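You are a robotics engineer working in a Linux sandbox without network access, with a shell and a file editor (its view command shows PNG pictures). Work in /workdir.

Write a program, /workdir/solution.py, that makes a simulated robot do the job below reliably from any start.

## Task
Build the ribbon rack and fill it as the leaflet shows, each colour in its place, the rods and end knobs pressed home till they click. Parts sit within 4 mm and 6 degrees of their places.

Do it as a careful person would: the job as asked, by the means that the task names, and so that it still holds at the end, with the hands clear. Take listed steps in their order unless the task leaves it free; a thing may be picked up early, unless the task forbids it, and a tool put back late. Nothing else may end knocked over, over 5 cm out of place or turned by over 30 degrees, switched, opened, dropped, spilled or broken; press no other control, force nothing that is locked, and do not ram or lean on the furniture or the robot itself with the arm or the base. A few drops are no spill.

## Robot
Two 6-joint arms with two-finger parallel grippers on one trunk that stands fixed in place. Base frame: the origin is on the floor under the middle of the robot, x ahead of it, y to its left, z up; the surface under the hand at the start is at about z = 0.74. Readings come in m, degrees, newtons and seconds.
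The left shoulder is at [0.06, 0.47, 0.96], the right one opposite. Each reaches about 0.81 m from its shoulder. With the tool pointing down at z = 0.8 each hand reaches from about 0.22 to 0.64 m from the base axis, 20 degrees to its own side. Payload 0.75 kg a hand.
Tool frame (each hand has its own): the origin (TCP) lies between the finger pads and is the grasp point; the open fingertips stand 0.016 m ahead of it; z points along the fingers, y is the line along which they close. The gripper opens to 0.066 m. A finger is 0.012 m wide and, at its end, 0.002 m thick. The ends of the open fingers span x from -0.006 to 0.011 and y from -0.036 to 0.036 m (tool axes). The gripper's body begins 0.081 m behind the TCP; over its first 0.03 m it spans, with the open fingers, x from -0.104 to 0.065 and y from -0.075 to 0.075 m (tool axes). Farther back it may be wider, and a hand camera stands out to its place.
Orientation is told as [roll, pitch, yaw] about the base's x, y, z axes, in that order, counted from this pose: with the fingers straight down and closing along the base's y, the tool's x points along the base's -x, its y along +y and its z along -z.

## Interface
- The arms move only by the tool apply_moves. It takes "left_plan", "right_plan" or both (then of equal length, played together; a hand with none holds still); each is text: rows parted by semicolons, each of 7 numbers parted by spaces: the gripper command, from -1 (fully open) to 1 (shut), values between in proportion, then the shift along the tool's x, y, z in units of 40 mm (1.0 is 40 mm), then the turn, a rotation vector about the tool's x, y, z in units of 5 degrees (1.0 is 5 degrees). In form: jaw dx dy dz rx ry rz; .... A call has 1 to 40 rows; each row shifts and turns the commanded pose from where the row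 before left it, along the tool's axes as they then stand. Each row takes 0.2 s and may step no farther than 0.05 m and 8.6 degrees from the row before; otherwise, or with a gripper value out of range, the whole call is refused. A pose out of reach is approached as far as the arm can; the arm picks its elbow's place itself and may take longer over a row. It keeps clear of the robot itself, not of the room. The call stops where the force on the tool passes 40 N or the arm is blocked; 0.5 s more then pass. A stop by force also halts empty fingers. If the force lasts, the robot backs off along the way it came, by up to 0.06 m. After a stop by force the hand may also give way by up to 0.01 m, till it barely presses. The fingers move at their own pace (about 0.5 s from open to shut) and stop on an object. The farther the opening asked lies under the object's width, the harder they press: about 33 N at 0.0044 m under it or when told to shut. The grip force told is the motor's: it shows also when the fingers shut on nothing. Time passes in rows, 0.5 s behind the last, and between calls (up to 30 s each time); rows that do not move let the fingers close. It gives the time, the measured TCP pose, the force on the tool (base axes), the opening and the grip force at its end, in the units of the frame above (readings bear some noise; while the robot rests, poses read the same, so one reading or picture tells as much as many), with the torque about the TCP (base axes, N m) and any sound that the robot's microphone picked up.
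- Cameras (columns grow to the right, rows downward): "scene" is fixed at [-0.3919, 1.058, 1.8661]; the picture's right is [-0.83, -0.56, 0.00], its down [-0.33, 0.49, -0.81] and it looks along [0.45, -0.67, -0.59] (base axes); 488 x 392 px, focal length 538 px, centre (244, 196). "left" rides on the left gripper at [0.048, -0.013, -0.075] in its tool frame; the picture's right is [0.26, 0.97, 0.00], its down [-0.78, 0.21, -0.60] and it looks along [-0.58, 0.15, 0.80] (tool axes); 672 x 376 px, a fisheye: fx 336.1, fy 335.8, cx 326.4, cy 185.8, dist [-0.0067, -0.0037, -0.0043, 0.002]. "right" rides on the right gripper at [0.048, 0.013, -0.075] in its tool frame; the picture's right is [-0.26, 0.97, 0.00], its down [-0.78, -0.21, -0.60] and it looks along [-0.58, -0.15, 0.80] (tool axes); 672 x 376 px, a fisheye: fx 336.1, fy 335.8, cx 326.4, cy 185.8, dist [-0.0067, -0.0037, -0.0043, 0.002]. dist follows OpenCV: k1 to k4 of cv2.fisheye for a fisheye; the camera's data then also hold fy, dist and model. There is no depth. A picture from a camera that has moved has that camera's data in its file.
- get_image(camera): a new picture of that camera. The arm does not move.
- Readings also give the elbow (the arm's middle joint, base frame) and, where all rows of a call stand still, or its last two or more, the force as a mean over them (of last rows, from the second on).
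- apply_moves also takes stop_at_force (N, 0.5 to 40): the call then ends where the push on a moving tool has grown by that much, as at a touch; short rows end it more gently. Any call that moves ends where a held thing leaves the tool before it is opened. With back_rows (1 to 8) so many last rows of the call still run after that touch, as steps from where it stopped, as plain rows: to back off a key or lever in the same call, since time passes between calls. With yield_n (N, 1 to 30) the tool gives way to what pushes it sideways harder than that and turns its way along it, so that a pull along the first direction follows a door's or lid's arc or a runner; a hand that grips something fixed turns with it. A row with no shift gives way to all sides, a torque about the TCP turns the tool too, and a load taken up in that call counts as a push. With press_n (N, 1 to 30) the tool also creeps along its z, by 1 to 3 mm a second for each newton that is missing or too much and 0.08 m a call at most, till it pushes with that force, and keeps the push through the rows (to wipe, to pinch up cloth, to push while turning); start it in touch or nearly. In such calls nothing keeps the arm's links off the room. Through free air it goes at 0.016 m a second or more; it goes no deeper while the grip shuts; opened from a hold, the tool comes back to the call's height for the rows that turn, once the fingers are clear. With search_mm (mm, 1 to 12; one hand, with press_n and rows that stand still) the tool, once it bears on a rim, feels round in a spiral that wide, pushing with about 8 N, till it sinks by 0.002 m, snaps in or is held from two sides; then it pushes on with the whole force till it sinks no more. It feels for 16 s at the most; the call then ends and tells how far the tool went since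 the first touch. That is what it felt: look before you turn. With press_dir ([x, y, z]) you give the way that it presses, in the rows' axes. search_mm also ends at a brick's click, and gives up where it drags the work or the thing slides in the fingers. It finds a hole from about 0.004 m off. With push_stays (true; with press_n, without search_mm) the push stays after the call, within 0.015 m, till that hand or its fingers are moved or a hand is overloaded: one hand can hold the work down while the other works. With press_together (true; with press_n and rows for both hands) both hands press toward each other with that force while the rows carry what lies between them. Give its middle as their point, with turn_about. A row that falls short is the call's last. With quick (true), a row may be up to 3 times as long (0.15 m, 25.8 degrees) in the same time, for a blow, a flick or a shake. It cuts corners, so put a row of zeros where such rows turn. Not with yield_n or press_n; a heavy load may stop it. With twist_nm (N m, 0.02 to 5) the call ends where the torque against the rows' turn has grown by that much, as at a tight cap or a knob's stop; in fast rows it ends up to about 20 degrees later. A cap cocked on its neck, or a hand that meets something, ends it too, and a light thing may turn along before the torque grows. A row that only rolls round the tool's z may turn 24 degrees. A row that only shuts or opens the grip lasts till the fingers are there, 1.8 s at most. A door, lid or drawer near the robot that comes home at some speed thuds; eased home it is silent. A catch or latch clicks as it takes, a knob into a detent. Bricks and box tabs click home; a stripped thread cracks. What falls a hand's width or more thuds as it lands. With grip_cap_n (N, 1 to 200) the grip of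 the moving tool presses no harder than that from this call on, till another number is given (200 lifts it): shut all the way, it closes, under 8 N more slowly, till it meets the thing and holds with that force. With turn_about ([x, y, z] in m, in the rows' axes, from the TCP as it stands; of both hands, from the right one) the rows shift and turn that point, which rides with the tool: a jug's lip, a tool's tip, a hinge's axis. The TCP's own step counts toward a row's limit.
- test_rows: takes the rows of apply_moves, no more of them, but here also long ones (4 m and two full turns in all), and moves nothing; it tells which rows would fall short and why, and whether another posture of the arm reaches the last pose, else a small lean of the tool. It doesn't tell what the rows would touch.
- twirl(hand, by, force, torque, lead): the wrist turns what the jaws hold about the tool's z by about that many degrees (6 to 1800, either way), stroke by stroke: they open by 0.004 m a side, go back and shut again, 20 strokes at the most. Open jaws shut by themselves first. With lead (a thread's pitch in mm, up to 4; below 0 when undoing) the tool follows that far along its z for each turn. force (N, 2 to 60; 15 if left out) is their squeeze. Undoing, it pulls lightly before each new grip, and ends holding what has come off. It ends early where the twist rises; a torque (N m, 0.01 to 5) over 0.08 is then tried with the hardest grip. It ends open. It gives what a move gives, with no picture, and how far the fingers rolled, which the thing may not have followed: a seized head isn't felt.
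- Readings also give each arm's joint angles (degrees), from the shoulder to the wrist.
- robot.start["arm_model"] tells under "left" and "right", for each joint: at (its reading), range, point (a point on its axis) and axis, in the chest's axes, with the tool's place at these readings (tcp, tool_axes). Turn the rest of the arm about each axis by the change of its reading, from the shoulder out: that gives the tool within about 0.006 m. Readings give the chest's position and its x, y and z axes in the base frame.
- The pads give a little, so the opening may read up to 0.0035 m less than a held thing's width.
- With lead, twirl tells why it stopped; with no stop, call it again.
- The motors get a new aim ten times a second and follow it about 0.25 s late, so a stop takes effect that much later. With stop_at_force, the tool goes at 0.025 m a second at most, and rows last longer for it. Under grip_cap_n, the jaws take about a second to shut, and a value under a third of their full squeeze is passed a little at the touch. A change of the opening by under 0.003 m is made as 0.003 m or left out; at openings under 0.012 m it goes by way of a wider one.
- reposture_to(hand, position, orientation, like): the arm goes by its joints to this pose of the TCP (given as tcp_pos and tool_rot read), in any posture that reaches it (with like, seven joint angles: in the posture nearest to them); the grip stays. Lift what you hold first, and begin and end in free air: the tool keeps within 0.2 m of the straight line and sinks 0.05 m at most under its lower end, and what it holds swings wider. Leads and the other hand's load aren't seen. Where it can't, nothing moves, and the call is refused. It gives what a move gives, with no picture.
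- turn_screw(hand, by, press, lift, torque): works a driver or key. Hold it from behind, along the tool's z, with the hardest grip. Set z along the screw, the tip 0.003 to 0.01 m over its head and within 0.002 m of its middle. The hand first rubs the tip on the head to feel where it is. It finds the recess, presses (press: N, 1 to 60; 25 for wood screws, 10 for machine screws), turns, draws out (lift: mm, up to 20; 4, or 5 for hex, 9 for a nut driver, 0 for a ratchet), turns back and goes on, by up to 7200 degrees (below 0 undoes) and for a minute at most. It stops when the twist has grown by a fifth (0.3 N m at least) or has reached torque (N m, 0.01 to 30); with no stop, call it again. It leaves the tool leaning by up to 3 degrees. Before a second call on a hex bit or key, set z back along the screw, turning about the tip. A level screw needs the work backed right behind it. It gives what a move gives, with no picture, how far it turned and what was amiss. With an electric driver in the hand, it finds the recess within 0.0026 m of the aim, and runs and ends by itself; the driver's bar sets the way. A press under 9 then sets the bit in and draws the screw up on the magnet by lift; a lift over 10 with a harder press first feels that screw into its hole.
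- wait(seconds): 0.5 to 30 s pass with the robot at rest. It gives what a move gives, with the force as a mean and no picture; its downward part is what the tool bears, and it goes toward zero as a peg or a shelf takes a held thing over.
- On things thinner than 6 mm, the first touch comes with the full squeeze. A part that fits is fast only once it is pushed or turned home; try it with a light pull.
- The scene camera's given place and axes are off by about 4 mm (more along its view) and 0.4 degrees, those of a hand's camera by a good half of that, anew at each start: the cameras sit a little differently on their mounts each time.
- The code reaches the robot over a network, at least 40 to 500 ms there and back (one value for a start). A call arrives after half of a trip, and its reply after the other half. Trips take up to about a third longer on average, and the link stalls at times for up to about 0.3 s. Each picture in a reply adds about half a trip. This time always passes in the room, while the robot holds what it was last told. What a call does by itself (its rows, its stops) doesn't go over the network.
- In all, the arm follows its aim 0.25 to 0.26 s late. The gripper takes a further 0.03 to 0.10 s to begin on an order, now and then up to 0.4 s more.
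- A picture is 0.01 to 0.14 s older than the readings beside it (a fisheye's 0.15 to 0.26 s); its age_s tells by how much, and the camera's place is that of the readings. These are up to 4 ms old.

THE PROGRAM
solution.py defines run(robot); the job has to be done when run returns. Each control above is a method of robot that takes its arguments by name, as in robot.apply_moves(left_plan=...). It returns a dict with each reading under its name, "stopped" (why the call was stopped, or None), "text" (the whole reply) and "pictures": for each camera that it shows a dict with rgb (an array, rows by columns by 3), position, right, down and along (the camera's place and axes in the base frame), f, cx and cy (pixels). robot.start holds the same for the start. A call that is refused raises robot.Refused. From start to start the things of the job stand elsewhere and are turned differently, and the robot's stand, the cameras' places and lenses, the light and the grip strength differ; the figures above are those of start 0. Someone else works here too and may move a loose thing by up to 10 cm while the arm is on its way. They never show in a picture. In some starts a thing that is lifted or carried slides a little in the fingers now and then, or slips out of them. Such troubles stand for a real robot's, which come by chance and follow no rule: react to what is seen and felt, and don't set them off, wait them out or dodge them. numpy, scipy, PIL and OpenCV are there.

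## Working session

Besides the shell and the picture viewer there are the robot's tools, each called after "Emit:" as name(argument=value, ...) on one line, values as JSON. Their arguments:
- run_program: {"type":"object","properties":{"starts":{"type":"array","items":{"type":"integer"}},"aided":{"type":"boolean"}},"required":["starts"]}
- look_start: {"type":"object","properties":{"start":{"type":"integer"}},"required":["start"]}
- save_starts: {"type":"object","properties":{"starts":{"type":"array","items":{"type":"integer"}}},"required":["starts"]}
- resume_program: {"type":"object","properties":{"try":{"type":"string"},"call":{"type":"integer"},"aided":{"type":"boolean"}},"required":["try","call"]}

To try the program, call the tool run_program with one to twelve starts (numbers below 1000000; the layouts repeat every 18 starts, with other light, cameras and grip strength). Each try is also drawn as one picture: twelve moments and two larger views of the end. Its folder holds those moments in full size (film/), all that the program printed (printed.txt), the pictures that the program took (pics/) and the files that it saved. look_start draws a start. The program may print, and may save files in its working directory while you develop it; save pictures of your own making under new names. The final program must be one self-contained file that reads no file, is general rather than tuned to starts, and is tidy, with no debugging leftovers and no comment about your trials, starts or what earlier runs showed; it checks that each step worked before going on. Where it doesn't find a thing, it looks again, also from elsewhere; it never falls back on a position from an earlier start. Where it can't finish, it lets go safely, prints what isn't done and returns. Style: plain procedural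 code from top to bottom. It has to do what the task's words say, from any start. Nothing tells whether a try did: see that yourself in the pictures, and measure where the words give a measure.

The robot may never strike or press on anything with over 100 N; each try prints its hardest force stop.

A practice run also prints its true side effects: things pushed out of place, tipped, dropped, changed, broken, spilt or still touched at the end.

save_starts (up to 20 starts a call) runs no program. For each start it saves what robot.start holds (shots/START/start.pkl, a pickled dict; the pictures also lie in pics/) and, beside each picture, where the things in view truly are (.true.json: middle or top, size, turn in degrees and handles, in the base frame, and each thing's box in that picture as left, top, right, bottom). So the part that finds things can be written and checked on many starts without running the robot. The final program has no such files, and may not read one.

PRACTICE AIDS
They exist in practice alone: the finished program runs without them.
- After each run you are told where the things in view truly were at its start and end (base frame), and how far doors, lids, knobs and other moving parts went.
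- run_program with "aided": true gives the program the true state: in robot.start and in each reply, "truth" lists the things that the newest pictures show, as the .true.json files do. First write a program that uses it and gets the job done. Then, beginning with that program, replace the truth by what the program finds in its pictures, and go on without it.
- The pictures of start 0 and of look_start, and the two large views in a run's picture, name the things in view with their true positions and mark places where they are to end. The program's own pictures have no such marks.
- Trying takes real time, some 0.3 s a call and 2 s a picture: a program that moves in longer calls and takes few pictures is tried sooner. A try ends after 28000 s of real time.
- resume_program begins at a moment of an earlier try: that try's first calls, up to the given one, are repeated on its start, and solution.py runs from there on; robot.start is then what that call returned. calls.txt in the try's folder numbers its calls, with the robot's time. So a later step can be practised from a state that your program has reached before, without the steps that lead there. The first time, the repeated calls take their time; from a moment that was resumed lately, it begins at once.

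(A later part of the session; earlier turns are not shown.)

Emit:
run_program(starts=[252,254,255,257,258,260,261,262,264,266,267,269])

```text
start 252: the program ran to its end; ended at 1098 s after 611 calls; force stops 0; side effects: none; picture: runs/028_start252/film.png
truly, at the start (base frame, m): rack base middle [0.453, -0.111, 0.754], turned -103.0 degrees; rack upright middle [0.458, 0.303, 0.828], turned -3.0 degrees; ribbon spool middle [0.446, -0.364, 0.774], turned -3.0 degrees; ribbon spool middle [0.541, -0.425, 0.774], turned -3.0 degrees; ribbon spool middle [0.348, -0.359, 0.774], turned -3.0 degrees; ribbon spool middle [0.546, -0.313, 0.774], turned -3.0 degrees; ribbon spool middle [0.44, -0.476, 0.774], turned -3.0 degrees; ribbon spool middle [0.345, -0.415, 0.774], turned -3.0 degrees; ribbon spool middle [0.544, -0.369, 0.774], turned -3.0 degrees; ribbon spool middle [0.342, -0.471, 0.774], turned -3.0 degrees; ribbon spool middle [0.449, -0.308, 0.774], turned -3.0 degrees; ribbon spool middle [0.538, -0.481, 0.774], turned -3.0 degrees; ribbon spool middle [0.351, -0.303, 0.774], turned -3.0 degrees; ribbon spool middle [0.443, -0.42, 0.774], turned -3.0 degrees; guide bar middle [0.335, 0.163, 0.766], turned -132.0 degrees; long rod middle [0.572, 0.183, 0.762], turned -3.0 degrees
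truly, at the end (base frame, m): rack base middle [0.395, -0.051, 0.754], turned -98.0 degrees; rack upright middle [0.42, 0.02, 0.828], turned -8.0 degrees; ribbon spool middle [0.345, 0.004, 0.807], turned 171.0 degrees; ribbon spool middle [0.342, -0.014, 0.807], turned -9.0 degrees; ribbon spool middle [0.34, -0.032, 0.807], turned 172.0 degrees; ribbon spool middle [0.337, -0.05, 0.807], turned 171.0 degrees; ribbon spool middle [0.334, -0.068, 0.806], turned -9.0 degrees; ribbon spool middle [0.416, -0.007, 0.842], turned 171.0 degrees; ribbon spool middle [0.409, -0.061, 0.842], turned 172.0 degrees; ribbon spool middle [0.411, -0.043, 0.842], turned -7.0 degrees; ribbon spool middle [0.414, -0.025, 0.842], turned 171.0 degrees; ribbon spool middle [0.483, -0.053, 0.877], turned 171.0 degrees; ribbon spool middle [0.484, -0.035, 0.877], turned 172.0 degrees; ribbon spool middle [0.487, -0.017, 0.878], turned 172.0 degrees; guide bar middle [0.334, 0.164, 0.766], turned -132.0 degrees; end knob middle [0.332, -0.089, 0.808], turned 167.0 degrees
knob 2: there is no way to hold the knob 2 for its place
knob 2: the knob 2 is not where it was
knob 2: the knob 2 is not where it was
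knob 2: the knob 2 is not where it was
knob 2: there is no way to hold the knob 2 for its place
knob 2: the knob 2 is not where it was
Given up: the knob 2 would not go in.
Not done: knob 2, knob 3, bar
calls 611 real 1325

start 254: the program ran to its end; ended at 1012 s after 623 calls; force stops 0; side effects: none; picture: runs/028_start254/film.png
truly, at the start (base frame, m): rack base middle [0.438, -0.009, 0.754], turned 100.0 degrees; rack upright middle [0.466, 0.37, 0.828], turned 0.0 degrees; ribbon spool middle [0.442, -0.31, 0.774], turned 8.0 degrees; ribbon spool middle [0.546, -0.352, 0.774], turned 8.0 degrees; ribbon spool middle [0.345, -0.323, 0.774], turned 8.0 degrees; ribbon spool middle [0.531, -0.241, 0.774], turned 8.0 degrees; ribbon spool middle [0.457, -0.421, 0.774], turned 8.0 degrees; ribbon spool middle [0.352, -0.378, 0.774], turned 8.0 degrees; ribbon spool middle [0.539, -0.297, 0.774], turned 8.0 degrees; ribbon spool middle [0.359, -0.434, 0.774], turned 8.0 degrees; ribbon spool middle [0.434, -0.254, 0.774], turned 8.0 degrees; ribbon spool middle [0.554, -0.408, 0.774], turned 8.0 degrees; ribbon spool middle [0.337, -0.267, 0.774], turned 8.0 degrees; ribbon spool middle [0.449, -0.365, 0.774], turned 8.0 degrees; guide bar middle [0.314, 0.312, 0.753], turned 86.0 degrees; long rod middle [0.586, 0.256, 0.762], turned 0.0 degrees
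truly, at the end (base frame, m): rack base middle [0.393, -0.042, 0.754], turned -103.0 degrees; rack upright middle [0.424, 0.027, 0.828], turned -13.0 degrees; ribbon spool middle [0.349, 0.017, 0.808], turned -14.0 degrees; ribbon spool middle [0.345, -0.001, 0.807], turned 167.0 degrees; ribbon spool middle [0.34, -0.018, 0.807], turned 167.0 degrees; ribbon spool middle [0.335, -0.036, 0.807], turned 167.0 degrees; ribbon spool middle [0.332, -0.054, 0.806], turned -12.0 degrees; ribbon spool middle [0.418, 0.0, 0.842], turned 167.0 degrees; ribbon spool middle [0.407, -0.054, 0.842], turned 167.0 degrees; ribbon spool middle [0.41, -0.036, 0.842], turned -12.0 degrees; ribbon spool middle [0.414, -0.017, 0.842], turned 167.0 degrees; ribbon spool middle [0.48, -0.052, 0.877], turned 167.0 degrees; ribbon spool middle [0.484, -0.035, 0.877], turned 169.0 degrees; ribbon spool middle [0.488, -0.017, 0.877], turned -13.0 degrees; guide bar middle [0.288, -0.028, 0.776], turned -103.0 degrees; long rod middle [0.341, -0.014, 0.809], turned -19.0 degrees
The rack is built and filled.
calls 623 real 1298

start 255: the program ran to its end; ended at 1200 s after 622 calls; force stops 0; side effects: none; picture: runs/028_start255/film.png
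truly, at the start (base frame, m): rack base middle [0.427, -0.083, 0.754], turned -24.0 degrees; rack upright middle [0.451, 0.335, 0.828], turned -1.0 degrees; ribbon spool middle [0.438, -0.375, 0.774], turned 4.0 degrees; ribbon spool middle [0.54, -0.424, 0.774], turned 4.0 degrees; ribbon spool middle [0.34, -0.382, 0.774], turned 4.0 degrees; ribbon spool middle [0.532, -0.312, 0.774], turned 4.0 degrees; ribbon spool middle [0.446, -0.487, 0.774], turned 4.0 degrees; ribbon spool middle [0.344, -0.438, 0.774], turned 4.0 degrees; ribbon spool middle [0.536, -0.368, 0.774], turned 4.0 degrees; ribbon spool middle [0.348, -0.494, 0.774], turned 4.0 degrees; ribbon spool middle [0.434, -0.319, 0.774], turned 4.0 degrees; ribbon spool middle [0.544, -0.479, 0.774], turned 4.0 degrees; ribbon spool middle [0.336, -0.326, 0.774], turned 4.0 degrees; ribbon spool middle [0.442, -0.431, 0.774], turned 4.0 degrees; guide bar middle [0.331, 0.253, 0.766], turned -55.0 degrees; long rod middle [0.568, 0.219, 0.762], turned -1.0 degrees
truly, at the end (base frame, m): rack base middle [0.385, -0.041, 0.754], turned -102.0 degrees; rack upright middle [0.415, 0.028, 0.828], turned -12.0 degrees; ribbon spool middle [0.34, 0.017, 0.807], turned -13.0 degrees; ribbon spool middle [0.336, -0.001, 0.807], turned -13.0 degrees; ribbon spool middle [0.331, -0.018, 0.807], turned 168.0 degrees; ribbon spool middle [0.328, -0.037, 0.806], turned -13.0 degrees; ribbon spool middle [0.323, -0.055, 0.806], turned 168.0 degrees; ribbon spool middle [0.409, 0.001, 0.842], turned 168.0 degrees; ribbon spool middle [0.398, -0.053, 0.842], turned 167.0 degrees; ribbon spool middle [0.402, -0.035, 0.842], turned -12.0 degrees; ribbon spool middle [0.406, -0.017, 0.842], turned 169.0 degrees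; ribbon spool middle [0.471, -0.052, 0.877], turned 168.0 degrees; ribbon spool middle [0.476, -0.034, 0.877], turned 168.0 degrees; ribbon spool middle [0.479, -0.016, 0.877], turned -12.0 degrees; guide bar middle [0.28, -0.029, 0.776], turned 78.0 degrees; long rod middle [0.333, -0.014, 0.809], turned -23.0 degrees
base: the base is not where it was
base: the base is not where it was
base: the base is not where it was
base: the base is not where it was
The rack is built and filled.
calls 622 real 1504

start 257: the program ran to its end; ended at 931 s after 605 calls; force stops 0; side effects: none; picture: runs/028_start257/film.png
truly, at the start (base frame, m): rack base middle [0.389, -0.001, 0.754], turned -169.0 degrees; rack upright middle [0.416, 0.42, 0.828], turned 0.0 degrees; ribbon spool middle [0.417, -0.286, 0.774], turned 3.0 degrees; ribbon spool middle [0.518, -0.338, 0.774], turned 3.0 degrees; ribbon spool middle [0.319, -0.29, 0.774], turned 3.0 degrees; ribbon spool middle [0.513, -0.226, 0.774], turned 3.0 degrees; ribbon spool middle [0.422, -0.398, 0.774], turned 3.0 degrees; ribbon spool middle [0.322, -0.346, 0.774], turned 3.0 degrees; ribbon spool middle [0.515, -0.282, 0.774], turned 3.0 degrees; ribbon spool middle [0.324, -0.402, 0.774], turned 3.0 degrees; ribbon spool middle [0.415, -0.23, 0.774], turned 3.0 degrees; ribbon spool middle [0.52, -0.393, 0.774], turned 3.0 degrees; ribbon spool middle [0.317, -0.234, 0.774], turned 3.0 degrees; ribbon spool middle [0.42, -0.342, 0.774], turned 3.0 degrees; guide bar middle [0.261, 0.222, 0.763], turned 72.0 degrees; long rod middle [0.536, 0.306, 0.762], turned 0.0 degrees
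truly, at the end (base frame, m): rack base middle [0.366, -0.039, 0.754], turned -108.0 degrees; rack upright middle [0.404, 0.026, 0.828], turned -18.0 degrees; ribbon spool middle [0.328, 0.024, 0.807], turned 161.0 degrees; ribbon spool middle [0.322, 0.007, 0.807], turned -19.0 degrees; ribbon spool middle [0.316, -0.01, 0.807], turned -19.0 degrees; ribbon spool middle [0.31, -0.027, 0.806], turned -19.0 degrees; ribbon spool middle [0.305, -0.044, 0.806], turned -18.0 degrees; ribbon spool middle [0.395, 0.001, 0.842], turned 161.0 degrees; ribbon spool middle [0.379, -0.051, 0.841], turned 162.0 degrees; ribbon spool middle [0.384, -0.033, 0.842], turned -18.0 degrees; ribbon spool middle [0.39, -0.016, 0.842], turned -19.0 degrees; ribbon spool middle [0.452, -0.058, 0.877], turned -19.0 degrees; ribbon spool middle [0.457, -0.041, 0.877], turned -19.0 degrees; ribbon spool middle [0.463, -0.023, 0.877], turned -19.0 degrees; guide bar middle [0.264, -0.015, 0.776], turned 72.0 degrees; long rod middle [0.318, -0.006, 0.809], turned 150.0 degrees
The rack is built and filled.
calls 605 real 1240

start 258: the program ran to its end; ended at 1102 s after 583 calls; force stops 0; side effects: none; picture: runs/028_start258/film.png
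truly, at the start (base frame, m): rack base middle [0.434, -0.023, 0.754], turned -103.0 degrees; rack upright middle [0.448, 0.394, 0.828], turned 3.0 degrees; ribbon spool middle [0.459, -0.285, 0.774], turned -2.0 degrees; ribbon spool middle [0.554, -0.345, 0.774], turned -2.0 degrees; ribbon spool middle [0.361, -0.281, 0.774], turned -2.0 degrees; ribbon spool middle [0.559, -0.233, 0.774], turned -2.0 degrees; ribbon spool middle [0.454, -0.397, 0.774], turned -2.0 degrees; ribbon spool middle [0.358, -0.337, 0.774], turned -2.0 degrees; ribbon spool middle [0.557, -0.289, 0.774], turned -2.0 degrees; ribbon spool middle [0.356, -0.393, 0.774], turned -2.0 degrees; ribbon spool middle [0.461, -0.229, 0.774], turned -2.0 degrees; ribbon spool middle [0.552, -0.4, 0.774], turned -2.0 degrees; ribbon spool middle [0.363, -0.225, 0.774], turned -2.0 degrees; ribbon spool middle [0.456, -0.341, 0.774], turned -2.0 degrees; guide bar middle [0.317, 0.39, 0.763], turned -79.0 degrees; long rod middle [0.572, 0.285, 0.762], turned 3.0 degrees
truly, at the end (base frame, m): rack base middle [0.388, -0.044, 0.754], turned -98.0 degrees; rack upright middle [0.414, 0.027, 0.828], turned -8.0 degrees; ribbon spool middle [0.339, 0.012, 0.808], turned -9.0 degrees; ribbon spool middle [0.336, -0.006, 0.807], turned -9.0 degrees; ribbon spool middle [0.333, -0.024, 0.807], turned 171.0 degrees; ribbon spool middle [0.33, -0.042, 0.807], turned 171.0 degrees; ribbon spool middle [0.327, -0.06, 0.806], turned -9.0 degrees; ribbon spool middle [0.409, 0.0, 0.843], turned 171.0 degrees; ribbon spool middle [0.401, -0.054, 0.842], turned -9.0 degrees; ribbon spool middle [0.403, -0.036, 0.842], turned -8.0 degrees; ribbon spool middle [0.407, -0.018, 0.842], turned -9.0 degrees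; ribbon spool middle [0.475, -0.048, 0.877], turned -8.0 degrees; ribbon spool middle [0.478, -0.031, 0.877], turned 172.0 degrees; ribbon spool middle [0.48, -0.011, 0.877], turned 170.0 degrees; guide bar middle [0.282, -0.038, 0.776], turned 82.0 degrees; end knob middle [0.325, -0.081, 0.808], turned -9.0 degrees
The rack is built and filled.
calls 583 real 1327

start 260: the program ran to its end; ended at 1181 s after 672 calls; force stops 0; side effects: none; picture: runs/028_start260/film.png
truly, at the start (base frame, m): rack base middle [0.461, -0.036, 0.754], turned -73.0 degrees; rack upright middle [0.457, 0.393, 0.828], turned -12.0 degrees; ribbon spool middle [0.449, -0.324, 0.774], turned 5.0 degrees; ribbon spool middle [0.552, -0.37, 0.774], turned 5.0 degrees; ribbon spool middle [0.352, -0.333, 0.774], turned 5.0 degrees; ribbon spool middle [0.542, -0.259, 0.774], turned 5.0 degrees; ribbon spool middle [0.46, -0.435, 0.774], turned 5.0 degrees; ribbon spool middle [0.357, -0.389, 0.774], turned 5.0 degrees; ribbon spool middle [0.547, -0.314, 0.774], turned 5.0 degrees; ribbon spool middle [0.362, -0.444, 0.774], turned 5.0 degrees; ribbon spool middle [0.444, -0.268, 0.774], turned 5.0 degrees; ribbon spool middle [0.557, -0.426, 0.774], turned 5.0 degrees; ribbon spool middle [0.347, -0.277, 0.774], turned 5.0 degrees; ribbon spool middle [0.455, -0.379, 0.774], turned 5.0 degrees; guide bar middle [0.303, 0.325, 0.763], turned 54.0 degrees; long rod middle [0.55, 0.257, 0.762], turned -12.0 degrees
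truly, at the end (base frame, m): rack base middle [0.413, -0.045, 0.754], turned -95.0 degrees; rack upright middle [0.435, 0.027, 0.828], turned -5.0 degrees; ribbon spool middle [0.361, 0.007, 0.808], turned 174.0 degrees; ribbon spool middle [0.359, -0.011, 0.807], turned -5.0 degrees; ribbon spool middle [0.357, -0.029, 0.807], turned 175.0 degrees; ribbon spool middle [0.355, -0.048, 0.807], turned -5.0 degrees; ribbon spool middle [0.355, -0.066, 0.806], turned -5.0 degrees; ribbon spool middle [0.432, 0.0, 0.842], turned 175.0 degrees; ribbon spool middle [0.427, -0.055, 0.841], turned 175.0 degrees; ribbon spool middle [0.429, -0.037, 0.842], turned -5.0 degrees; ribbon spool middle [0.43, -0.019, 0.842], turned 175.0 degrees; ribbon spool middle [0.5, -0.044, 0.877], turned 175.0 degrees; ribbon spool middle [0.503, -0.026, 0.877], turned 175.0 degrees; ribbon spool middle [0.503, -0.008, 0.877], turned -5.0 degrees; guide bar middle [0.299, 0.331, 0.755], turned 57.0 degrees; end knob middle [0.353, -0.087, 0.808], turned 169.0 degrees
bar: the bar is not where it was
bar: the bar is not where it was
bar: the bar is not where it was
bar: the bar is not where it was
bar: the bar is not where it was
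bar: the bar is not where it was
Given up: the bar would not go in.
Not done: bar
calls 672 real 1455

start 261: the program ran to its end; ended at 413 s after 216 calls; force stops 0; side effects: none; picture: runs/028_start261/film.png
truly, at the start (base frame, m): rack base middle [0.471, -0.061, 0.754], turned -88.0 degrees; rack upright middle [0.467, 0.356, 0.828], turned -2.0 degrees; ribbon spool middle [0.455, -0.313, 0.774], turned 5.0 degrees; ribbon spool middle [0.558, -0.359, 0.774], turned 5.0 degrees; ribbon spool middle [0.357, -0.322, 0.774], turned 5.0 degrees; ribbon spool middle [0.547, -0.248, 0.774], turned 5.0 degrees; ribbon spool middle [0.465, -0.424, 0.774], turned 5.0 degrees; ribbon spool middle [0.362, -0.377, 0.774], turned 5.0 degrees; ribbon spool middle [0.552, -0.303, 0.774], turned 5.0 degrees; ribbon spool middle [0.368, -0.433, 0.774], turned 5.0 degrees; ribbon spool middle [0.45, -0.257, 0.774], turned 5.0 degrees; ribbon spool middle [0.563, -0.415, 0.774], turned 5.0 degrees; ribbon spool middle [0.352, -0.266, 0.774], turned 5.0 degrees; ribbon spool middle [0.46, -0.368, 0.774], turned 5.0 degrees; guide bar middle [0.332, 0.169, 0.76], turned 118.0 degrees; long rod middle [0.582, 0.238, 0.762], turned -2.0 degrees
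truly, at the end (base frame, m): rack base middle [0.419, -0.052, 0.754], turned -96.0 degrees; rack upright middle [0.442, 0.021, 0.828], turned -6.0 degrees; ribbon spool middle [0.455, -0.313, 0.774], turned 5.0 degrees; ribbon spool middle [0.558, -0.359, 0.774], turned 5.0 degrees; ribbon spool middle [0.357, -0.322, 0.774], turned 5.0 degrees; ribbon spool middle [0.547, -0.248, 0.774], turned 5.0 degrees; ribbon spool middle [0.465, -0.424, 0.774], turned 5.0 degrees; ribbon spool middle [0.362, -0.377, 0.774], turned 5.0 degrees; ribbon spool middle [0.552, -0.303, 0.774], turned 5.0 degrees; ribbon spool middle [0.368, -0.433, 0.774], turned 5.0 degrees; ribbon spool middle [0.45, -0.257, 0.774], turned 5.0 degrees; ribbon spool middle [0.563, -0.415, 0.774], turned 5.0 degrees; ribbon spool middle [0.352, -0.266, 0.774], turned 5.0 degrees; ribbon spool middle [0.46, -0.368, 0.774], turned 5.0 degrees; guide bar middle [0.331, 0.168, 0.76], turned 119.0 degrees; long rod middle [0.364, -0.029, 0.81], turned 174.0 degrees
rod 1: the rod 1 is not where it was
rod 2: the rod 2 has slipped from the fingers
rod 2: there is no way to carry the rod 2
rod 2: there is no way to carry the rod 2
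rod 2: there is no way to carry the rod 2
rod 2: there is no way to carry the rod 2
rod 2: there is no way to carry the rod 2
Given up: the rod 2 would not go in.
Not done: rod 2, rod 3, spool 6, spool 11, spool 2, spool 9, spool 8, spool 3, spool 5, spool 4, spool 10, spool 7, spool 1, spool 12, knob 1, knob 2, knob 3, bar
calls 216 real 421

start 262: the program ran to its end; ended at 1000 s after 626 calls; force stops 0; side effects: none; picture: runs/028_start262/film.png
truly, at the start (base frame, m): rack base middle [0.477, -0.037, 0.754], turned -66.0 degrees; rack upright middle [0.51, 0.387, 0.828], turned 0.0 degrees; ribbon spool middle [0.484, -0.336, 0.774], turned -3.0 degrees; ribbon spool middle [0.58, -0.397, 0.774], turned -3.0 degrees; ribbon spool middle [0.386, -0.331, 0.774], turned -3.0 degrees; ribbon spool middle [0.585, -0.285, 0.774], turned -3.0 degrees; ribbon spool middle [0.479, -0.448, 0.774], turned -3.0 degrees; ribbon spool middle [0.384, -0.387, 0.774], turned -3.0 degrees; ribbon spool middle [0.582, -0.341, 0.774], turned -3.0 degrees; ribbon spool middle [0.381, -0.443, 0.774], turned -3.0 degrees; ribbon spool middle [0.487, -0.28, 0.774], turned -3.0 degrees; ribbon spool middle [0.577, -0.452, 0.774], turned -3.0 degrees; ribbon spool middle [0.389, -0.275, 0.774], turned -3.0 degrees; ribbon spool middle [0.482, -0.392, 0.774], turned -3.0 degrees; guide bar middle [0.382, 0.332, 0.766], turned -95.0 degrees; long rod middle [0.63, 0.273, 0.762], turned 0.0 degrees
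truly, at the end (base frame, m): rack base middle [0.419, -0.035, 0.754], turned -96.0 degrees; rack upright middle [0.443, 0.037, 0.828], turned -6.0 degrees; ribbon spool middle [0.368, 0.019, 0.808], turned -8.0 degrees; ribbon spool middle [0.366, 0.001, 0.807], turned -7.0 degrees; ribbon spool middle [0.364, -0.017, 0.807], turned 173.0 degrees; ribbon spool middle [0.362, -0.035, 0.807], turned 173.0 degrees; ribbon spool middle [0.361, -0.053, 0.806], turned -7.0 degrees; ribbon spool middle [0.44, 0.01, 0.842], turned 173.0 degrees; ribbon spool middle [0.433, -0.044, 0.842], turned -7.0 degrees; ribbon spool middle [0.436, -0.026, 0.842], turned -7.0 degrees; ribbon spool middle [0.437, -0.008, 0.842], turned -7.0 degrees; ribbon spool middle [0.507, -0.035, 0.877], turned -6.0 degrees; ribbon spool middle [0.509, -0.017, 0.877], turned -6.0 degrees; ribbon spool middle [0.511, 0.001, 0.877], turned -7.0 degrees; guide bar middle [0.381, 0.332, 0.766], turned -95.0 degrees; long rod middle [0.365, -0.013, 0.809], turned 161.0 degrees
knob 1: the knob 1 is not where it was
knob 1: the knob 1 is not where it was
knob 1: there is no way to hold the knob 1 for its place
knob 1: there is no way to hold the knob 1 for its place
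knob 1: there is no way to hold the knob 1 for its place
knob 1: there is no way to hold the knob 1 for its place
Given up: the knob 1 would not go in.
Not done: knob 1, knob 2, knob 3, bar
calls 626 real 1150

start 264: the program ran to its end; ended at 1011 s after 611 calls; force stops 0; side effects: none; picture: runs/028_start264/film.png
truly, at the start (base frame, m): rack base middle [0.463, -0.024, 0.754], turned 98.0 degrees; rack upright middle [0.417, 0.391, 0.828], turned 2.0 degrees; ribbon spool middle [0.424, -0.289, 0.774], turned -1.0 degrees; ribbon spool middle [0.521, -0.347, 0.774], turned -1.0 degrees; ribbon spool middle [0.326, -0.288, 0.774], turned -1.0 degrees; ribbon spool middle [0.523, -0.235, 0.774], turned -1.0 degrees; ribbon spool middle [0.422, -0.401, 0.774], turned -1.0 degrees; ribbon spool middle [0.325, -0.344, 0.774], turned -1.0 degrees; ribbon spool middle [0.522, -0.291, 0.774], turned -1.0 degrees; ribbon spool middle [0.324, -0.4, 0.774], turned -1.0 degrees; ribbon spool middle [0.425, -0.233, 0.774], turned -1.0 degrees; ribbon spool middle [0.52, -0.403, 0.774], turned -1.0 degrees; ribbon spool middle [0.327, -0.232, 0.774], turned -1.0 degrees; ribbon spool middle [0.423, -0.345, 0.774], turned -1.0 degrees; guide bar middle [0.308, 0.268, 0.768], turned -88.0 degrees; long rod middle [0.539, 0.28, 0.762], turned 2.0 degrees
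truly, at the end (base frame, m): rack base middle [0.385, -0.038, 0.754], turned -95.0 degrees; rack upright middle [0.406, 0.034, 0.828], turned -5.0 degrees; ribbon spool middle [0.333, 0.013, 0.807], turned 175.0 degrees; ribbon spool middle [0.33, -0.004, 0.807], turned -5.0 degrees; ribbon spool middle [0.329, -0.023, 0.807], turned 175.0 degrees; ribbon spool middle [0.327, -0.041, 0.807], turned 175.0 degrees; ribbon spool middle [0.326, -0.059, 0.806], turned -5.0 degrees; ribbon spool middle [0.403, 0.005, 0.842], turned 175.0 degrees; ribbon spool middle [0.399, -0.049, 0.842], turned 175.0 degrees; ribbon spool middle [0.401, -0.031, 0.842], turned -4.0 degrees; ribbon spool middle [0.402, -0.013, 0.842], turned 175.0 degrees; ribbon spool middle [0.473, -0.037, 0.877], turned -5.0 degrees; ribbon spool middle [0.474, -0.019, 0.877], turned -5.0 degrees; ribbon spool middle [0.475, -0.001, 0.877], turned 175.0 degrees; guide bar middle [0.279, -0.039, 0.776], turned -95.0 degrees; end knob middle [0.324, -0.08, 0.808], turned 165.0 degrees
The rack is built and filled.
calls 611 real 1350

start 266: the program ran to its end; ended at 1220 s after 646 calls; force stops 0; side effects: none; picture: runs/028_start266/film.png
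truly, at the start (base frame, m): rack base middle [0.49, 0.028, 0.754], turned -84.0 degrees; rack upright middle [0.453, 0.46, 0.828], turned 4.0 degrees; ribbon spool middle [0.429, -0.23, 0.774], turned -2.0 degrees; ribbon spool middle [0.525, -0.289, 0.774], turned -2.0 degrees; ribbon spool middle [0.331, -0.226, 0.774], turned -2.0 degrees; ribbon spool middle [0.529, -0.177, 0.774], turned -2.0 degrees; ribbon spool middle [0.425, -0.342, 0.774], turned -2.0 degrees; ribbon spool middle [0.329, -0.282, 0.774], turned -2.0 degrees; ribbon spool middle [0.527, -0.233, 0.774], turned -2.0 degrees; ribbon spool middle [0.327, -0.338, 0.774], turned -2.0 degrees; ribbon spool middle [0.431, -0.174, 0.774], turned -2.0 degrees; ribbon spool middle [0.523, -0.345, 0.774], turned -2.0 degrees; ribbon spool middle [0.333, -0.17, 0.774], turned -2.0 degrees; ribbon spool middle [0.427, -0.286, 0.774], turned -2.0 degrees; guide bar middle [0.341, 0.269, 0.764], turned 58.0 degrees; long rod middle [0.58, 0.354, 0.762], turned 4.0 degrees
truly, at the end (base frame, m): rack base middle [0.391, 0.015, 0.754], turned -86.0 degrees; rack upright middle [0.401, 0.09, 0.828], turned 4.0 degrees; ribbon spool middle [0.331, 0.059, 0.807], turned -177.0 degrees; ribbon spool middle [0.331, 0.041, 0.807], turned 4.0 degrees; ribbon spool middle [0.333, 0.023, 0.807], turned -176.0 degrees; ribbon spool middle [0.335, 0.005, 0.806], turned 4.0 degrees; ribbon spool middle [0.335, -0.013, 0.806], turned 3.0 degrees; ribbon spool middle [0.403, 0.061, 0.842], turned -177.0 degrees; ribbon spool middle [0.406, 0.007, 0.842], turned -177.0 degrees; ribbon spool middle [0.405, 0.025, 0.842], turned 4.0 degrees; ribbon spool middle [0.403, 0.043, 0.842], turned 4.0 degrees; ribbon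 spool middle [0.477, 0.03, 0.877], turned 4.0 degrees; ribbon spool middle [0.476, 0.048, 0.877], turned 3.0 degrees; ribbon spool middle [0.474, 0.066, 0.878], turned 4.0 degrees; guide bar middle [0.286, -0.001, 0.776], turned -86.0 degrees; end knob middle [0.337, -0.035, 0.808], turned 2.0 degrees
bar: the bar is not where it was
The rack is built and filled.
calls 646 real 1599

start 267: the program ran to its end; ended at 1530 s after 891 calls; force stops 0; side effects: none; picture: runs/028_start267/film.png
truly, at the start (base frame, m): rack base middle [0.428, -0.127, 0.754], turned -89.0 degrees; rack upright middle [0.434, 0.275, 0.828], turned 11.0 degrees; ribbon spool middle [0.453, -0.402, 0.774], turned -8.0 degrees; ribbon spool middle [0.542, -0.471, 0.774], turned -8.0 degrees; ribbon spool middle [0.356, -0.389, 0.774], turned -8.0 degrees; ribbon spool middle [0.558, -0.36, 0.774], turned -8.0 degrees; ribbon spool middle [0.438, -0.513, 0.774], turned -8.0 degrees; ribbon spool middle [0.348, -0.444, 0.774], turned -8.0 degrees; ribbon spool middle [0.55, -0.416, 0.774], turned -8.0 degrees; ribbon spool middle [0.341, -0.5, 0.774], turned -8.0 degrees; ribbon spool middle [0.461, -0.347, 0.774], turned -8.0 degrees; ribbon spool middle [0.535, -0.527, 0.774], turned -8.0 degrees; ribbon spool middle [0.364, -0.333, 0.774], turned -8.0 degrees; ribbon spool middle [0.445, -0.458, 0.774], turned -8.0 degrees; guide bar middle [0.33, 0.059, 0.76], turned 141.0 degrees; long rod middle [0.573, 0.186, 0.762], turned 11.0 degrees
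truly, at the end (base frame, m): rack base middle [0.374, -0.111, 0.754], turned -93.0 degrees; rack upright middle [0.392, -0.038, 0.828], turned -3.0 degrees; ribbon spool middle [0.32, -0.061, 0.807], turned 177.0 degrees; ribbon spool middle [0.318, -0.079, 0.807], turned -3.0 degrees; ribbon spool middle [0.317, -0.097, 0.807], turned -3.0 degrees; ribbon spool middle [0.317, -0.115, 0.806], turned -2.0 degrees; ribbon spool middle [0.315, -0.134, 0.806], turned -2.0 degrees; ribbon spool middle [0.39, -0.065, 0.842], turned 177.0 degrees; ribbon spool middle [0.389, -0.119, 0.841], turned 177.0 degrees; ribbon spool middle [0.39, -0.101, 0.842], turned -3.0 degrees; ribbon spool middle [0.39, -0.083, 0.842], turned 177.0 degrees; ribbon spool middle [0.462, -0.105, 0.877], turned -2.0 degrees; ribbon spool middle [0.462, -0.087, 0.877], turned -3.0 degrees; ribbon spool middle [0.462, -0.069, 0.877], turned 177.0 degrees; guide bar middle [0.322, 0.051, 0.753], turned 147.0 degrees; long rod middle [0.318, -0.093, 0.809], turned -5.0 degrees
base: no hand reaches the base's slot
knob 2: the knob 2 is not where it was
knob 2: the knob 2 does not lie in the fingers as it did
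knob 2: the knob 2 catches at its place
knob 2: the knob 2 catches at its place
knob 2: the knob 2 catches at its place
knob 2: the knob 2 catches at its place
Given up: the knob 2 would not go in.
Not done: knob 2, knob 3, bar
calls 891 real 2689

start 269: the program ran to its end; ended at 1034 s after 600 calls; force stops 0; side effects: none; picture: runs/028_start269/film.png
truly, at the start (base frame, m): rack base middle [0.392, -0.192, 0.754], turned -176.0 degrees; rack upright middle [0.402, 0.241, 0.828], turned -3.0 degrees; ribbon spool middle [0.402, -0.476, 0.774], turned -4.0 degrees; ribbon spool middle [0.496, -0.539, 0.774], turned -4.0 degrees; ribbon spool middle [0.305, -0.469, 0.774], turned -4.0 degrees; ribbon spool middle [0.504, -0.427, 0.774], turned -4.0 degrees; ribbon spool middle [0.394, -0.588, 0.774], turned -4.0 degrees; ribbon spool middle [0.301, -0.525, 0.774], turned -4.0 degrees; ribbon spool middle [0.5, -0.483, 0.774], turned -4.0 degrees; ribbon spool middle [0.297, -0.581, 0.774], turned -4.0 degrees; ribbon spool middle [0.406, -0.42, 0.774], turned -4.0 degrees; ribbon spool middle [0.492, -0.595, 0.774], turned -4.0 degrees; ribbon spool middle [0.308, -0.413, 0.774], turned -4.0 degrees; ribbon spool middle [0.398, -0.532, 0.774], turned -4.0 degrees; guide bar middle [0.283, 0.128, 0.768], turned -93.0 degrees; long rod middle [0.515, 0.121, 0.762], turned -3.0 degrees
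truly, at the end (base frame, m): rack base middle [0.37, -0.122, 0.754], turned -99.0 degrees; rack upright middle [0.397, -0.052, 0.828], turned -9.0 degrees; ribbon spool middle [0.322, -0.066, 0.807], turned 170.0 degrees; ribbon spool middle [0.319, -0.084, 0.807], turned -10.0 degrees; ribbon spool middle [0.315, -0.102, 0.807], turned 171.0 degrees; ribbon spool middle [0.313, -0.119, 0.807], turned 171.0 degrees; ribbon spool middle [0.311, -0.137, 0.806], turned -9.0 degrees; ribbon spool middle [0.392, -0.078, 0.842], turned -9.0 degrees; ribbon spool middle [0.383, -0.131, 0.842], turned 171.0 degrees; ribbon spool middle [0.386, -0.114, 0.842], turned 171.0 degrees; ribbon spool middle [0.39, -0.096, 0.842], turned 173.0 degrees; ribbon spool middle [0.458, -0.127, 0.877], turned 171.0 degrees; ribbon spool middle [0.461, -0.109, 0.877], turned 171.0 degrees; ribbon spool middle [0.464, -0.091, 0.877], turned -9.0 degrees; guide bar middle [0.265, -0.116, 0.776], turned -99.0 degrees; end knob middle [0.307, -0.16, 0.808], turned -9.0 degrees
spool 6: the spool 6 does not line up with its place
The rack is built and filled.
calls 600 real 1315
```

```bash
cd /workdir/runs; ls -d 028*; echo; awk '/== done knob 1/{f=1} f' 028_start252/log.txt | cut -c1-200 | head -50
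```

```text
028_start252
028_start254
028_start255
028_start257
028_start258
028_start260
028_start261
028_start262
028_start264
028_start266
028_start267
028_start269

== done knob 1 call 464
step left knob 2 merit 0.7 G [  -0.   -3.   12. -116.  116.   21.] q [ 47.  45.  79. -15.  71. 141.]
  #466 l t836 n37 at [404. 149. 833.] err [-2.2 -0.2 -0.1  0.  -0.1  0.1] F [1.4, -1.3, 1.3] gap 42.3 g 0.1
  #467 l see mat:77/0.99 bar:159/0.94 knob2:42/0.86
  #468 l t838 n3 at [406. 163. 795.] err [-1.  -0.8  0.9 -0.  -0.2 -0.2] F [0.6, -0.6, 2.3] gap 42.3 g 0.1
  #469 l see mat:68/0.99 bar:146/0.95 knob2:48/0.77 knob3:12/1.00
  #470 l t840 n3 at [407. 172. 773.] err [-0.2 -0.4  1.2 -0.  -0.2 -0. ] F [0.7, -0.9, 1.9] gap 42.3 g 0.1
  #471 l t842 n0 at [407. 172. 773.] err  F [-0.3, 0.1, 5.4] gap 24.8 g 29.0
  #472 l t844 n4 at [408. 171. 812.] err [ 0.6 -1.3 -0.2  0.2  0.3  0.2] F [1.4, -1.4, -2.4] gap 24.8 g 29.0
  #473 l see mat:61/0.98 bar:163/0.92 knob2:23/0.96
step left knob 2 merit 1 G [  -0.   -3.   12. -116.  116.   21.] q [ 47.  42.  77. -14.  76. 140.]
step right knob 2 merit 0.8 G [-11.   8.   2.  89.  39.  24.] q [ 40.  21.  96.  81.  44. -34.]
  #474 r t849 n12 at [ 391.  -70. 1026.] err [-0.8  0.8  1.4  0.3 -0.4  0.1] F [-0.9, 0.3, -3.1] gap 42.3 g 0.0
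  #475 l t857 n33 at [ 391.    9. 1004.] err [ 1.6  2.8  2.7 -0.  -0.3  0.4] F [1.4, -0.6, -2.8] gap 24.8 g 29.2
  #476 l see tray:83/1.00 base:49/0.92 knob1:8/0.75 knob2:23/0.83 s2:10/1.00 s8:19/1.00 s9:16/1.00 s10:17/1.00 s12:9/1.00
  #477 r see mat:25/1.00 base:27/1.00 up:47/0.98 rod2:7/0.90 rod3:8/1.00 knob2:49/0.96 knob3:6/1.00 s1:12/1.00 s2:7/1.00 s3:21/1.00 s4:20/0.95 s5:21/1.00 s6:6/1.00 s7:13/1.00 s8:8/0.88 s9:8/1.00 s10:4
  #478 r t859 n3 at [ 394.  -31. 1010.] err [-0.   0.6 -0.2  0.2  0.2 -0.3] F [-5.1, -3.9, 0.2] gap 42.3 g 0.0
  #479 r see mat:15/1.00 base:37/1.00 up:45/1.00 rod2:10/0.69 knob2:50/0.94 knob3:13/1.00 s1:8/0.00 s2:11/1.00 s3:23/1.00 s4:27/0.96 s5:25/1.00 s6:9/1.00 s7:8/1.00 s9:13/0.62 s10:45/1.00 s11:8/1.00 s1
  #480 r t862 n3 at [ 394.  -11. 1001.] err [ 0.2  0.1  0.1  0.3 -0.   0. ] F [-4.0, -5.6, -0.3] gap 42.3 g 0.0
  #481 r t863 n0 at [ 395.  -10. 1002.] err  F [-3.0, -4.9, 2.0] gap 24.8 g 28.6
  #482 l t865 n0 at [ 392.    7. 1009.] err  F [4.4, -4.0, 0.5] gap 36.0 g 0.1
  #483 l t866 n4 at [ 391.   37. 1049.] err [ 0.2  1.6 -0.2  0.4 -0.3  0.1] F [-0.7, -0.8, -3.8] gap 36.0 g 0.0
  #484 r see mat:30/1.00 base:37/1.00 up:48/1.00 rod2:5/0.00 knob2:39/0.95 knob3:16/1.00 s1:7/0.29 s2:15/1.00 s3:27/0.89 s4:27/1.00 s5:28/1.00 s6:11/0.73 s7:10/1.00 s10:32/1.00 s11:9/1.00 s12:12/0.92
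step right knob 2 merit 1 G [ -0.   8.  10.  97.  97. -46.] q [ 40.  22.  93.  76.  45. -29.]
step left knob 2 merit 0.8 G [   9.  -10.    5.   70. -122. -100.] q [ 45.  23.  79.  37.  53. -98.]
  #485 l t870 n2 at [ 391.   53. 1051.] err [ 1.5  1.   0.6  0.  -0.2 -0. ] F [6.8, -4.8, 0.9] gap 43.0 g 0.1
  #486 r t872 n5 at [392. -11. 996.] err [ 0.7  0.   0.8 -0.1 -0.   0.1] F [0.8, 0.9, 1.9] gap 24.8 g 29.4
  #487 r see mat:23/1.00 up:59/0.98 knob2:39/1.00 s1:32/0.91 s3:17/1.00 s5:15/1.00 s7:33/1.00 s12:15/0.93
  #488 l see tray:71/1.00 base:18/1.00 knob2:31/0.97 s8:7/1.00
  #489 l t874 n3 at [ 390.   26. 1020.] err [ 0.7  1.4 -1.1  0.1 -0.3 -0. ] F [-4.5, 5.7, -1.0] gap 43.0 g 0.1
  #490 l see tray:77/0.99 base:26/1.00 knob1:7/0.57 knob2:32/0.88 s8:13/0.92
  #491 l t876 n3 at [ 390.    8. 1001.] err [ 0.6  0.4 -0.7  0.  -0.2  0.2] F [-4.2, 4.2, -0.5] gap 43.0 g 0.1
  #492 l t878 n0 at [ 390.    7. 1001.] err  F [-4.0, 5.2, -0.6] gap 24.8 g 28.5
  #493 r t879 n0 at [393. -12. 994.] err  F [0.4, 1.0, 1.9] gap 35.7 g 0.0
  #494 r t881 n4 at [ 393.  -59. 1011.] err [ 0.3  0.3  0.1  0.   0.  -0. ] F [5.3, 4.8, -1.0] gap 35.7 g 0.0
  #495 l see tray:89/1.00 base:27/1.00 knob1:8/0.75 knob2:23/0.96 s8:13/1.00
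  #496 l t887 n17 at [629. 406. 803.] err [-0.9  0.6  0.5 -0.1 -0.  -0.1] F [-7.9, 0.3, 1.7] gap 24.8 g 29.3
  #497 l t889 n6 at [631. 406. 773.] err [ 1.5 -0.1  0.3 -0.1  0.1 -0.2] F [-7.6, 0.7, 1.5] gap 24.8 g 28.8
  #498 l t891 n0 at [631. 406. 773.] err  F [-0.8, -0.8, 0.0] gap 36.0 g 0.0
  #499 l t893 n4 at [619. 407. 820.] err [ 0.2 -0.2 -1.2 -0.  -0.1 -0. ] F [8.7, -1.0, -2.4] gap 36.0 g 0.1
TROUBLE knob 2 there is no way to hold the knob 2 for its place
  #500 l t896 n11 at [ 301.  360. 1029.] err [ 1.3 -0.1 -0.7  0.  -0.3  0.2] F [5.0, -1.8, 1.8] gap 36.0 g 0.0
  #501 r t900 n11 at [ 299. -360. 1030.] err [-1.   0.2 -0.3  0.  -0.   0.1] F [3.9, 2.4, 0.0] gap 35.7 g 0.1
  #502 r t902 n5 at [ 295. -177. 1013.] err [-1.2  0.3  1.   0.2  0.   0. ] F [-3.7, -4.2, -0.8] gap 65.8 g 0.1
  #503 r see mat:16/0.94 tray:83/1.00 base:96/0.99 up:42/0.93 rod2:5/0.79 rod3:5/1.00 knob1:20/1.00 knob2:8/0.00 s1:17/1.00 s2:11/0.91 s3:17/0.76 s4:18/0.89 s5:17/0.88 s6:9/0.67 s7:17/0.88 s8:27/1.00 
  #504 r t905 n5 at [274. -99. 971.] err [-0.   1.1  0.3  0.  -0.2  0.1] F [-2.0, -6.9, -2.6] gap 65.8 g 0.1
  #505 r see mat:10/0.90 tray:107/1.00 base:109/0.97 bar:32/0.65 up:53/1.00 rod2:9/0.44 rod3:6/0.83 knob1:24/1.00 s1:16/0.88 s2:18/0.94 s3:19/1.00 s4:17/1.00 s5:19/1.00 s6:6/0.50 s7:16/1.00 s8:27/1.00
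  #506 l t908 n7 at [505. 417. 938.] err [-1.5 -1.6  2.  -0.1 -0.1  0.2] F [-6.1, -0.2, -0.8] gap 65.8 g 0.1
  #507 l see mat:40/1.00 knob2:18/1.00
  #508 l t911 n5 at [595. 437. 853.] err [-2.   0.3 -1.4  0.  -0.   0. ] F [-6.5, 0.5, 1.1] gap 65.8 g 0.1
```

```bash
cd /workdir/runs; awk '/== done spool 12/{f=1} f' 028_start262/log.txt | cut -c1-200 | head -48
```

```text
== done spool 12 call 402
step left knob 1 merit 0.72 G [ -0.   4.  12. 107. 107. -34.] q [   6.   35.  108.   51.   47. -124.]
  #403 l t635 n11 at [459. 354. 824.] err [-0.8 -0.5 -1.  -0.1  0.1  0.2] F [-5.8, 0.1, 0.5] gap 42.8 g 0.1
  #404 l see mat:72/1.00 tray:7/0.86 base:26/1.00 bar:61/0.81 up:55/1.00 knob1:56/0.79 knob2:43/0.87 knob3:37/0.84
  #405 l t637 n3 at [460. 329. 791.] err [ 0.2 -0.3 -0.3 -0.1 -0.1  0.2] F [-4.9, 1.3, 1.8] gap 42.8 g 0.0
  #406 l see mat:81/0.99 base:26/0.92 bar:58/0.95 up:55/1.00 knob1:54/0.00 knob2:46/0.93 knob3:27/0.81
TROUBLE knob 1 the knob 1 is not where it was
  #407 l t642 n11 at [ 299.  360. 1029.] err [-0.9  0.4 -0.9  0.2 -0.1 -0. ] F [5.0, -1.9, 0.4] gap 42.8 g 0.1
  #408 r t645 n10 at [ 301. -361. 1030.] err [ 0.6 -1.3  0.3  0.1 -0.1 -0.2] F [5.1, 1.2, 2.6] gap 65.5 g 0.0
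  #409 r t647 n6 at [ 314. -158. 1012.] err [ 0.1  1.3  0.4  0.4 -0.2  0.1] F [-2.4, -3.9, -2.0] gap 65.5 g 0.0
  #410 r see mat:20/1.00 tray:89/1.00 base:87/1.00 up:44/0.98 rod1:7/0.95 rod2:6/0.88 rod3:5/1.00 knob1:4/0.00 knob2:10/1.00 knob3:13/1.00 s1:11/1.00 s2:15/0.87 s3:17/0.88 s4:19/0.89 s5:18/0.94 s6:10/
  #411 r t650 n3 at [ 309. -113.  971.] err [ 0.  -0.7 -0.1  0.1 -0.2  0.3] F [-3.3, -5.7, -1.1] gap 65.5 g 0.0
  #412 r see mat:17/1.00 tray:86/1.00 base:92/0.78 up:54/0.98 rod1:9/0.96 rod2:6/0.83 rod3:9/0.46 s1:12/1.00 s2:11/1.00 s3:20/0.90 s4:21/0.95 s5:20/0.95 s6:5/0.60 s7:19/0.74 s8:40/0.88 s9:20/0.90 s10:
  #413 l t652 n3 at [353. 354. 938.] err [-0.5  0.3 -0.2 -0.1  0.1 -0.2] F [0.3, -0.9, 3.4] gap 65.8 g 0.1
  #414 l see mat:127/1.00 base:31/0.97 bar:101/0.98 up:13/0.92 knob1:22/0.00 knob2:30/0.80
  #414 l see try knob 1 5 [459. 349. 759.   2.   8. 170.] mat:128/1.00 base:31/0.90 bar:101/0.98 up:13/0.92 knob1:24/0.88 knob2:30/0.80
  #415 l t654 n4 at [421. 390. 856.] err [ 0.8 -0.6  0.7  0.2  0.  -0.1] F [-4.7, 0.4, 0.6] gap 65.8 g 0.1
  #416 l see mat:87/0.97 bar:69/1.00 knob1:29/0.83 knob2:30/0.87
step left knob 1 merit 0.59 G [ -0.   4.  12. 107. 107. -34.] q [ 30.  43.  90. -28.  69. 136.]
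  #417 l t663 n20 at [463. 309. 823.] err [-0.4 -0.8 -0.6 -0.2  0.  -0.2] F [-4.8, 4.1, 0.9] gap 42.8 g 0.0
  #418 l see mat:89/0.99 bar:113/0.94 knob1:56/0.71
  #419 l t665 n3 at [461. 334. 792.] err [ 0.2 -0.6 -0.3 -0.1 -0.1 -0. ] F [1.5, -1.6, 2.0] gap 42.8 g 0.1
  #420 l see f-1:76/0.83 mat:55/0.98 bar:105/0.88 knob1:58/0.72
  #421 l t667 n3 at [460. 346. 772.] err [-0.3 -0.3 -0.8 -0.2 -0.2 -0.1] F [2.7, -1.8, 2.4] gap 42.8 g 0.2
  #422 l t669 n0 at [460. 347. 772.] err  F [-0.2, 0.0, 4.9] gap 25.0 g 31.2
  #423 l t670 n4 at [461. 346. 810.] err [ 0.8 -1.1 -1.2 -0.3 -0.2 -0.2] F [-0.5, -0.3, -3.0] gap 25.0 g 31.2
step right knob 1 merit 0.68 G [-11. -10.   2. -89.  39. -24.] q [  45.   23.   78.   35.   54. -119.]
  #424 r t675 n16 at [ 390.  -50. 1052.] err [ 0.7  1.   0.5  0.3 -0.2 -0.2] F [-4.9, -4.8, -2.8] gap 42.5 g 0.1
  #425 l t682 n27 at [393.  10. 996.] err [ 0.3 -0.2 -0.2  0.1  0.1 -0. ] F [7.4, -4.1, -0.7] gap 25.0 g 30.5
  #426 l see tray:64/1.00 base:21/0.95 up:82/1.00 knob1:23/0.87 s1:9/0.78 s3:24/0.92 s4:18/0.94 s5:22/1.00 s7:25/0.96 s10:18/0.83 s12:22/1.00
  #427 r see mat:19/1.00 base:11/0.91 bar:9/0.67 up:11/1.00 knob1:48/1.00
TROUBLE knob 1 the knob 1 is not where it was
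  #428 l t691 n11 at [ 301.  360. 1030.] err [ 0.7  0.4  0.   0.1 -0.2  0.1] F [5.1, -2.0, 1.8] gap 25.0 g 31.1
  #429 r t696 n18 at [ 300. -360. 1031.] err [ 0.2 -0.   1.  -0.2 -0.3 -0.1] F [3.5, 1.5, 1.7] gap 42.5 g 0.0
  #430 r t698 n6 at [ 315. -159. 1013.] err [0.6 0.1 0.8 0.1 0.2 0.1] F [-3.5, -4.4, -2.1] gap 65.5 g 0.0
  #431 r see mat:20/1.00 tray:92/1.00 base:88/1.00 up:43/0.98 rod1:7/0.95 rod2:6/0.88 rod3:5/1.00 knob2:10/1.00 knob3:13/1.00 s1:17/1.00 s2:14/0.93 s3:17/0.94 s4:18/0.89 s5:18/0.89 s6:10/0.80 s7:17/0.
  #432 r t700 n2 at [ 309. -112.  971.] err [-0.1 -0.1  0.5  0.   0.   0.2] F [-2.9, -4.3, -1.0] gap 65.5 g 0.1
  #433 r see mat:18/0.94 tray:86/1.00 base:92/0.79 up:54/0.98 rod1:7/0.85 rod2:6/0.83 rod3:7/0.71 s1:19/0.95 s2:11/1.00 s3:20/0.85 s4:21/0.95 s5:20/0.95 s6:5/0.60 s7:18/0.83 s8:40/0.90 s9:19/1.00 s10:
  #434 r t702 n2 at [ 333. -136.  970.] err [ 0.3  1.  -0.6 -0.   0.2 -0.1] F [4.2, 4.8, 0.6] gap 65.5 g 0.1
  #435 r see try base 1 [407. -11. 768.   0.   0. -22.] mat:17/1.00 tray:71/1.00 base:104/0.14 up:65/0.20 rod1:3/0.00 rod2:3/0.00 rod3:7/0.29 knob2:10/1.00 s1:20/0.35 s2:11/0.00 s3:22/0.00 s4:22/0.50 
  #436 r t704 n4 at [ 383. -163.  971.] err [-0.5  0.4 -0.   0.  -0.  -0. ] F [-5.0, -3.9, -1.5] gap 65.5 g 0.1
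  #437 r see try base 1 [416. -36. 768.   0.   0.  -6.] mat:34/1.00 tray:35/1.00 base:99/0.99 bar:27/0.93 up:77/0.95 rod1:9/1.00 rod2:8/0.91 rod3:7/1.00 knob2:11/1.00 s1:23/1.00 s2:17/0.94 s3:24/0.75 
  #438 l t707 n7 at [ 323.   96. 1011.] err [-1.   0.9 -1.3  0.3 -0.1  0. ] F [-4.0, 6.4, -2.5] gap 25.0 g 30.7
  #439 l see try base 1 [416. -36. 768.   0.   0.  -6.] mat:50/0.98 tray:25/1.00 base:107/0.76 up:32/1.00 knob1:24/0.88 knob2:15/1.00 knob3:16/1.00 s1:5/1.00 s2:4/1.00 s3:5/1.00 s4:16/1.00 s5:10/0.90 
step left knob 1 merit 1 G [ -1.  -5. -12. -27. -24. -90.] q [55. 14. 81. -0. 77. -0.]
step right knob 1 merit 0.8 G [ 11.   8.  -2. -28. -98. 104.] q [ 39.  22.  98.  91.  46. -50.]
  #440 r t712 n11 at [ 392.  -73. 1017.] err [ 0.   0.2 -1.2 -0.1 -0.2  0. ] F [1.5, -0.3, 1.5] gap 42.5 g 0.1
  #441 l t715 n11 at [ 390.    6. 1001.] err [ 0.7 -0.9  0.4  0.  -0.3 -0. ] F [-4.5, 3.8, -0.8] gap 25.0 g 31.2
```

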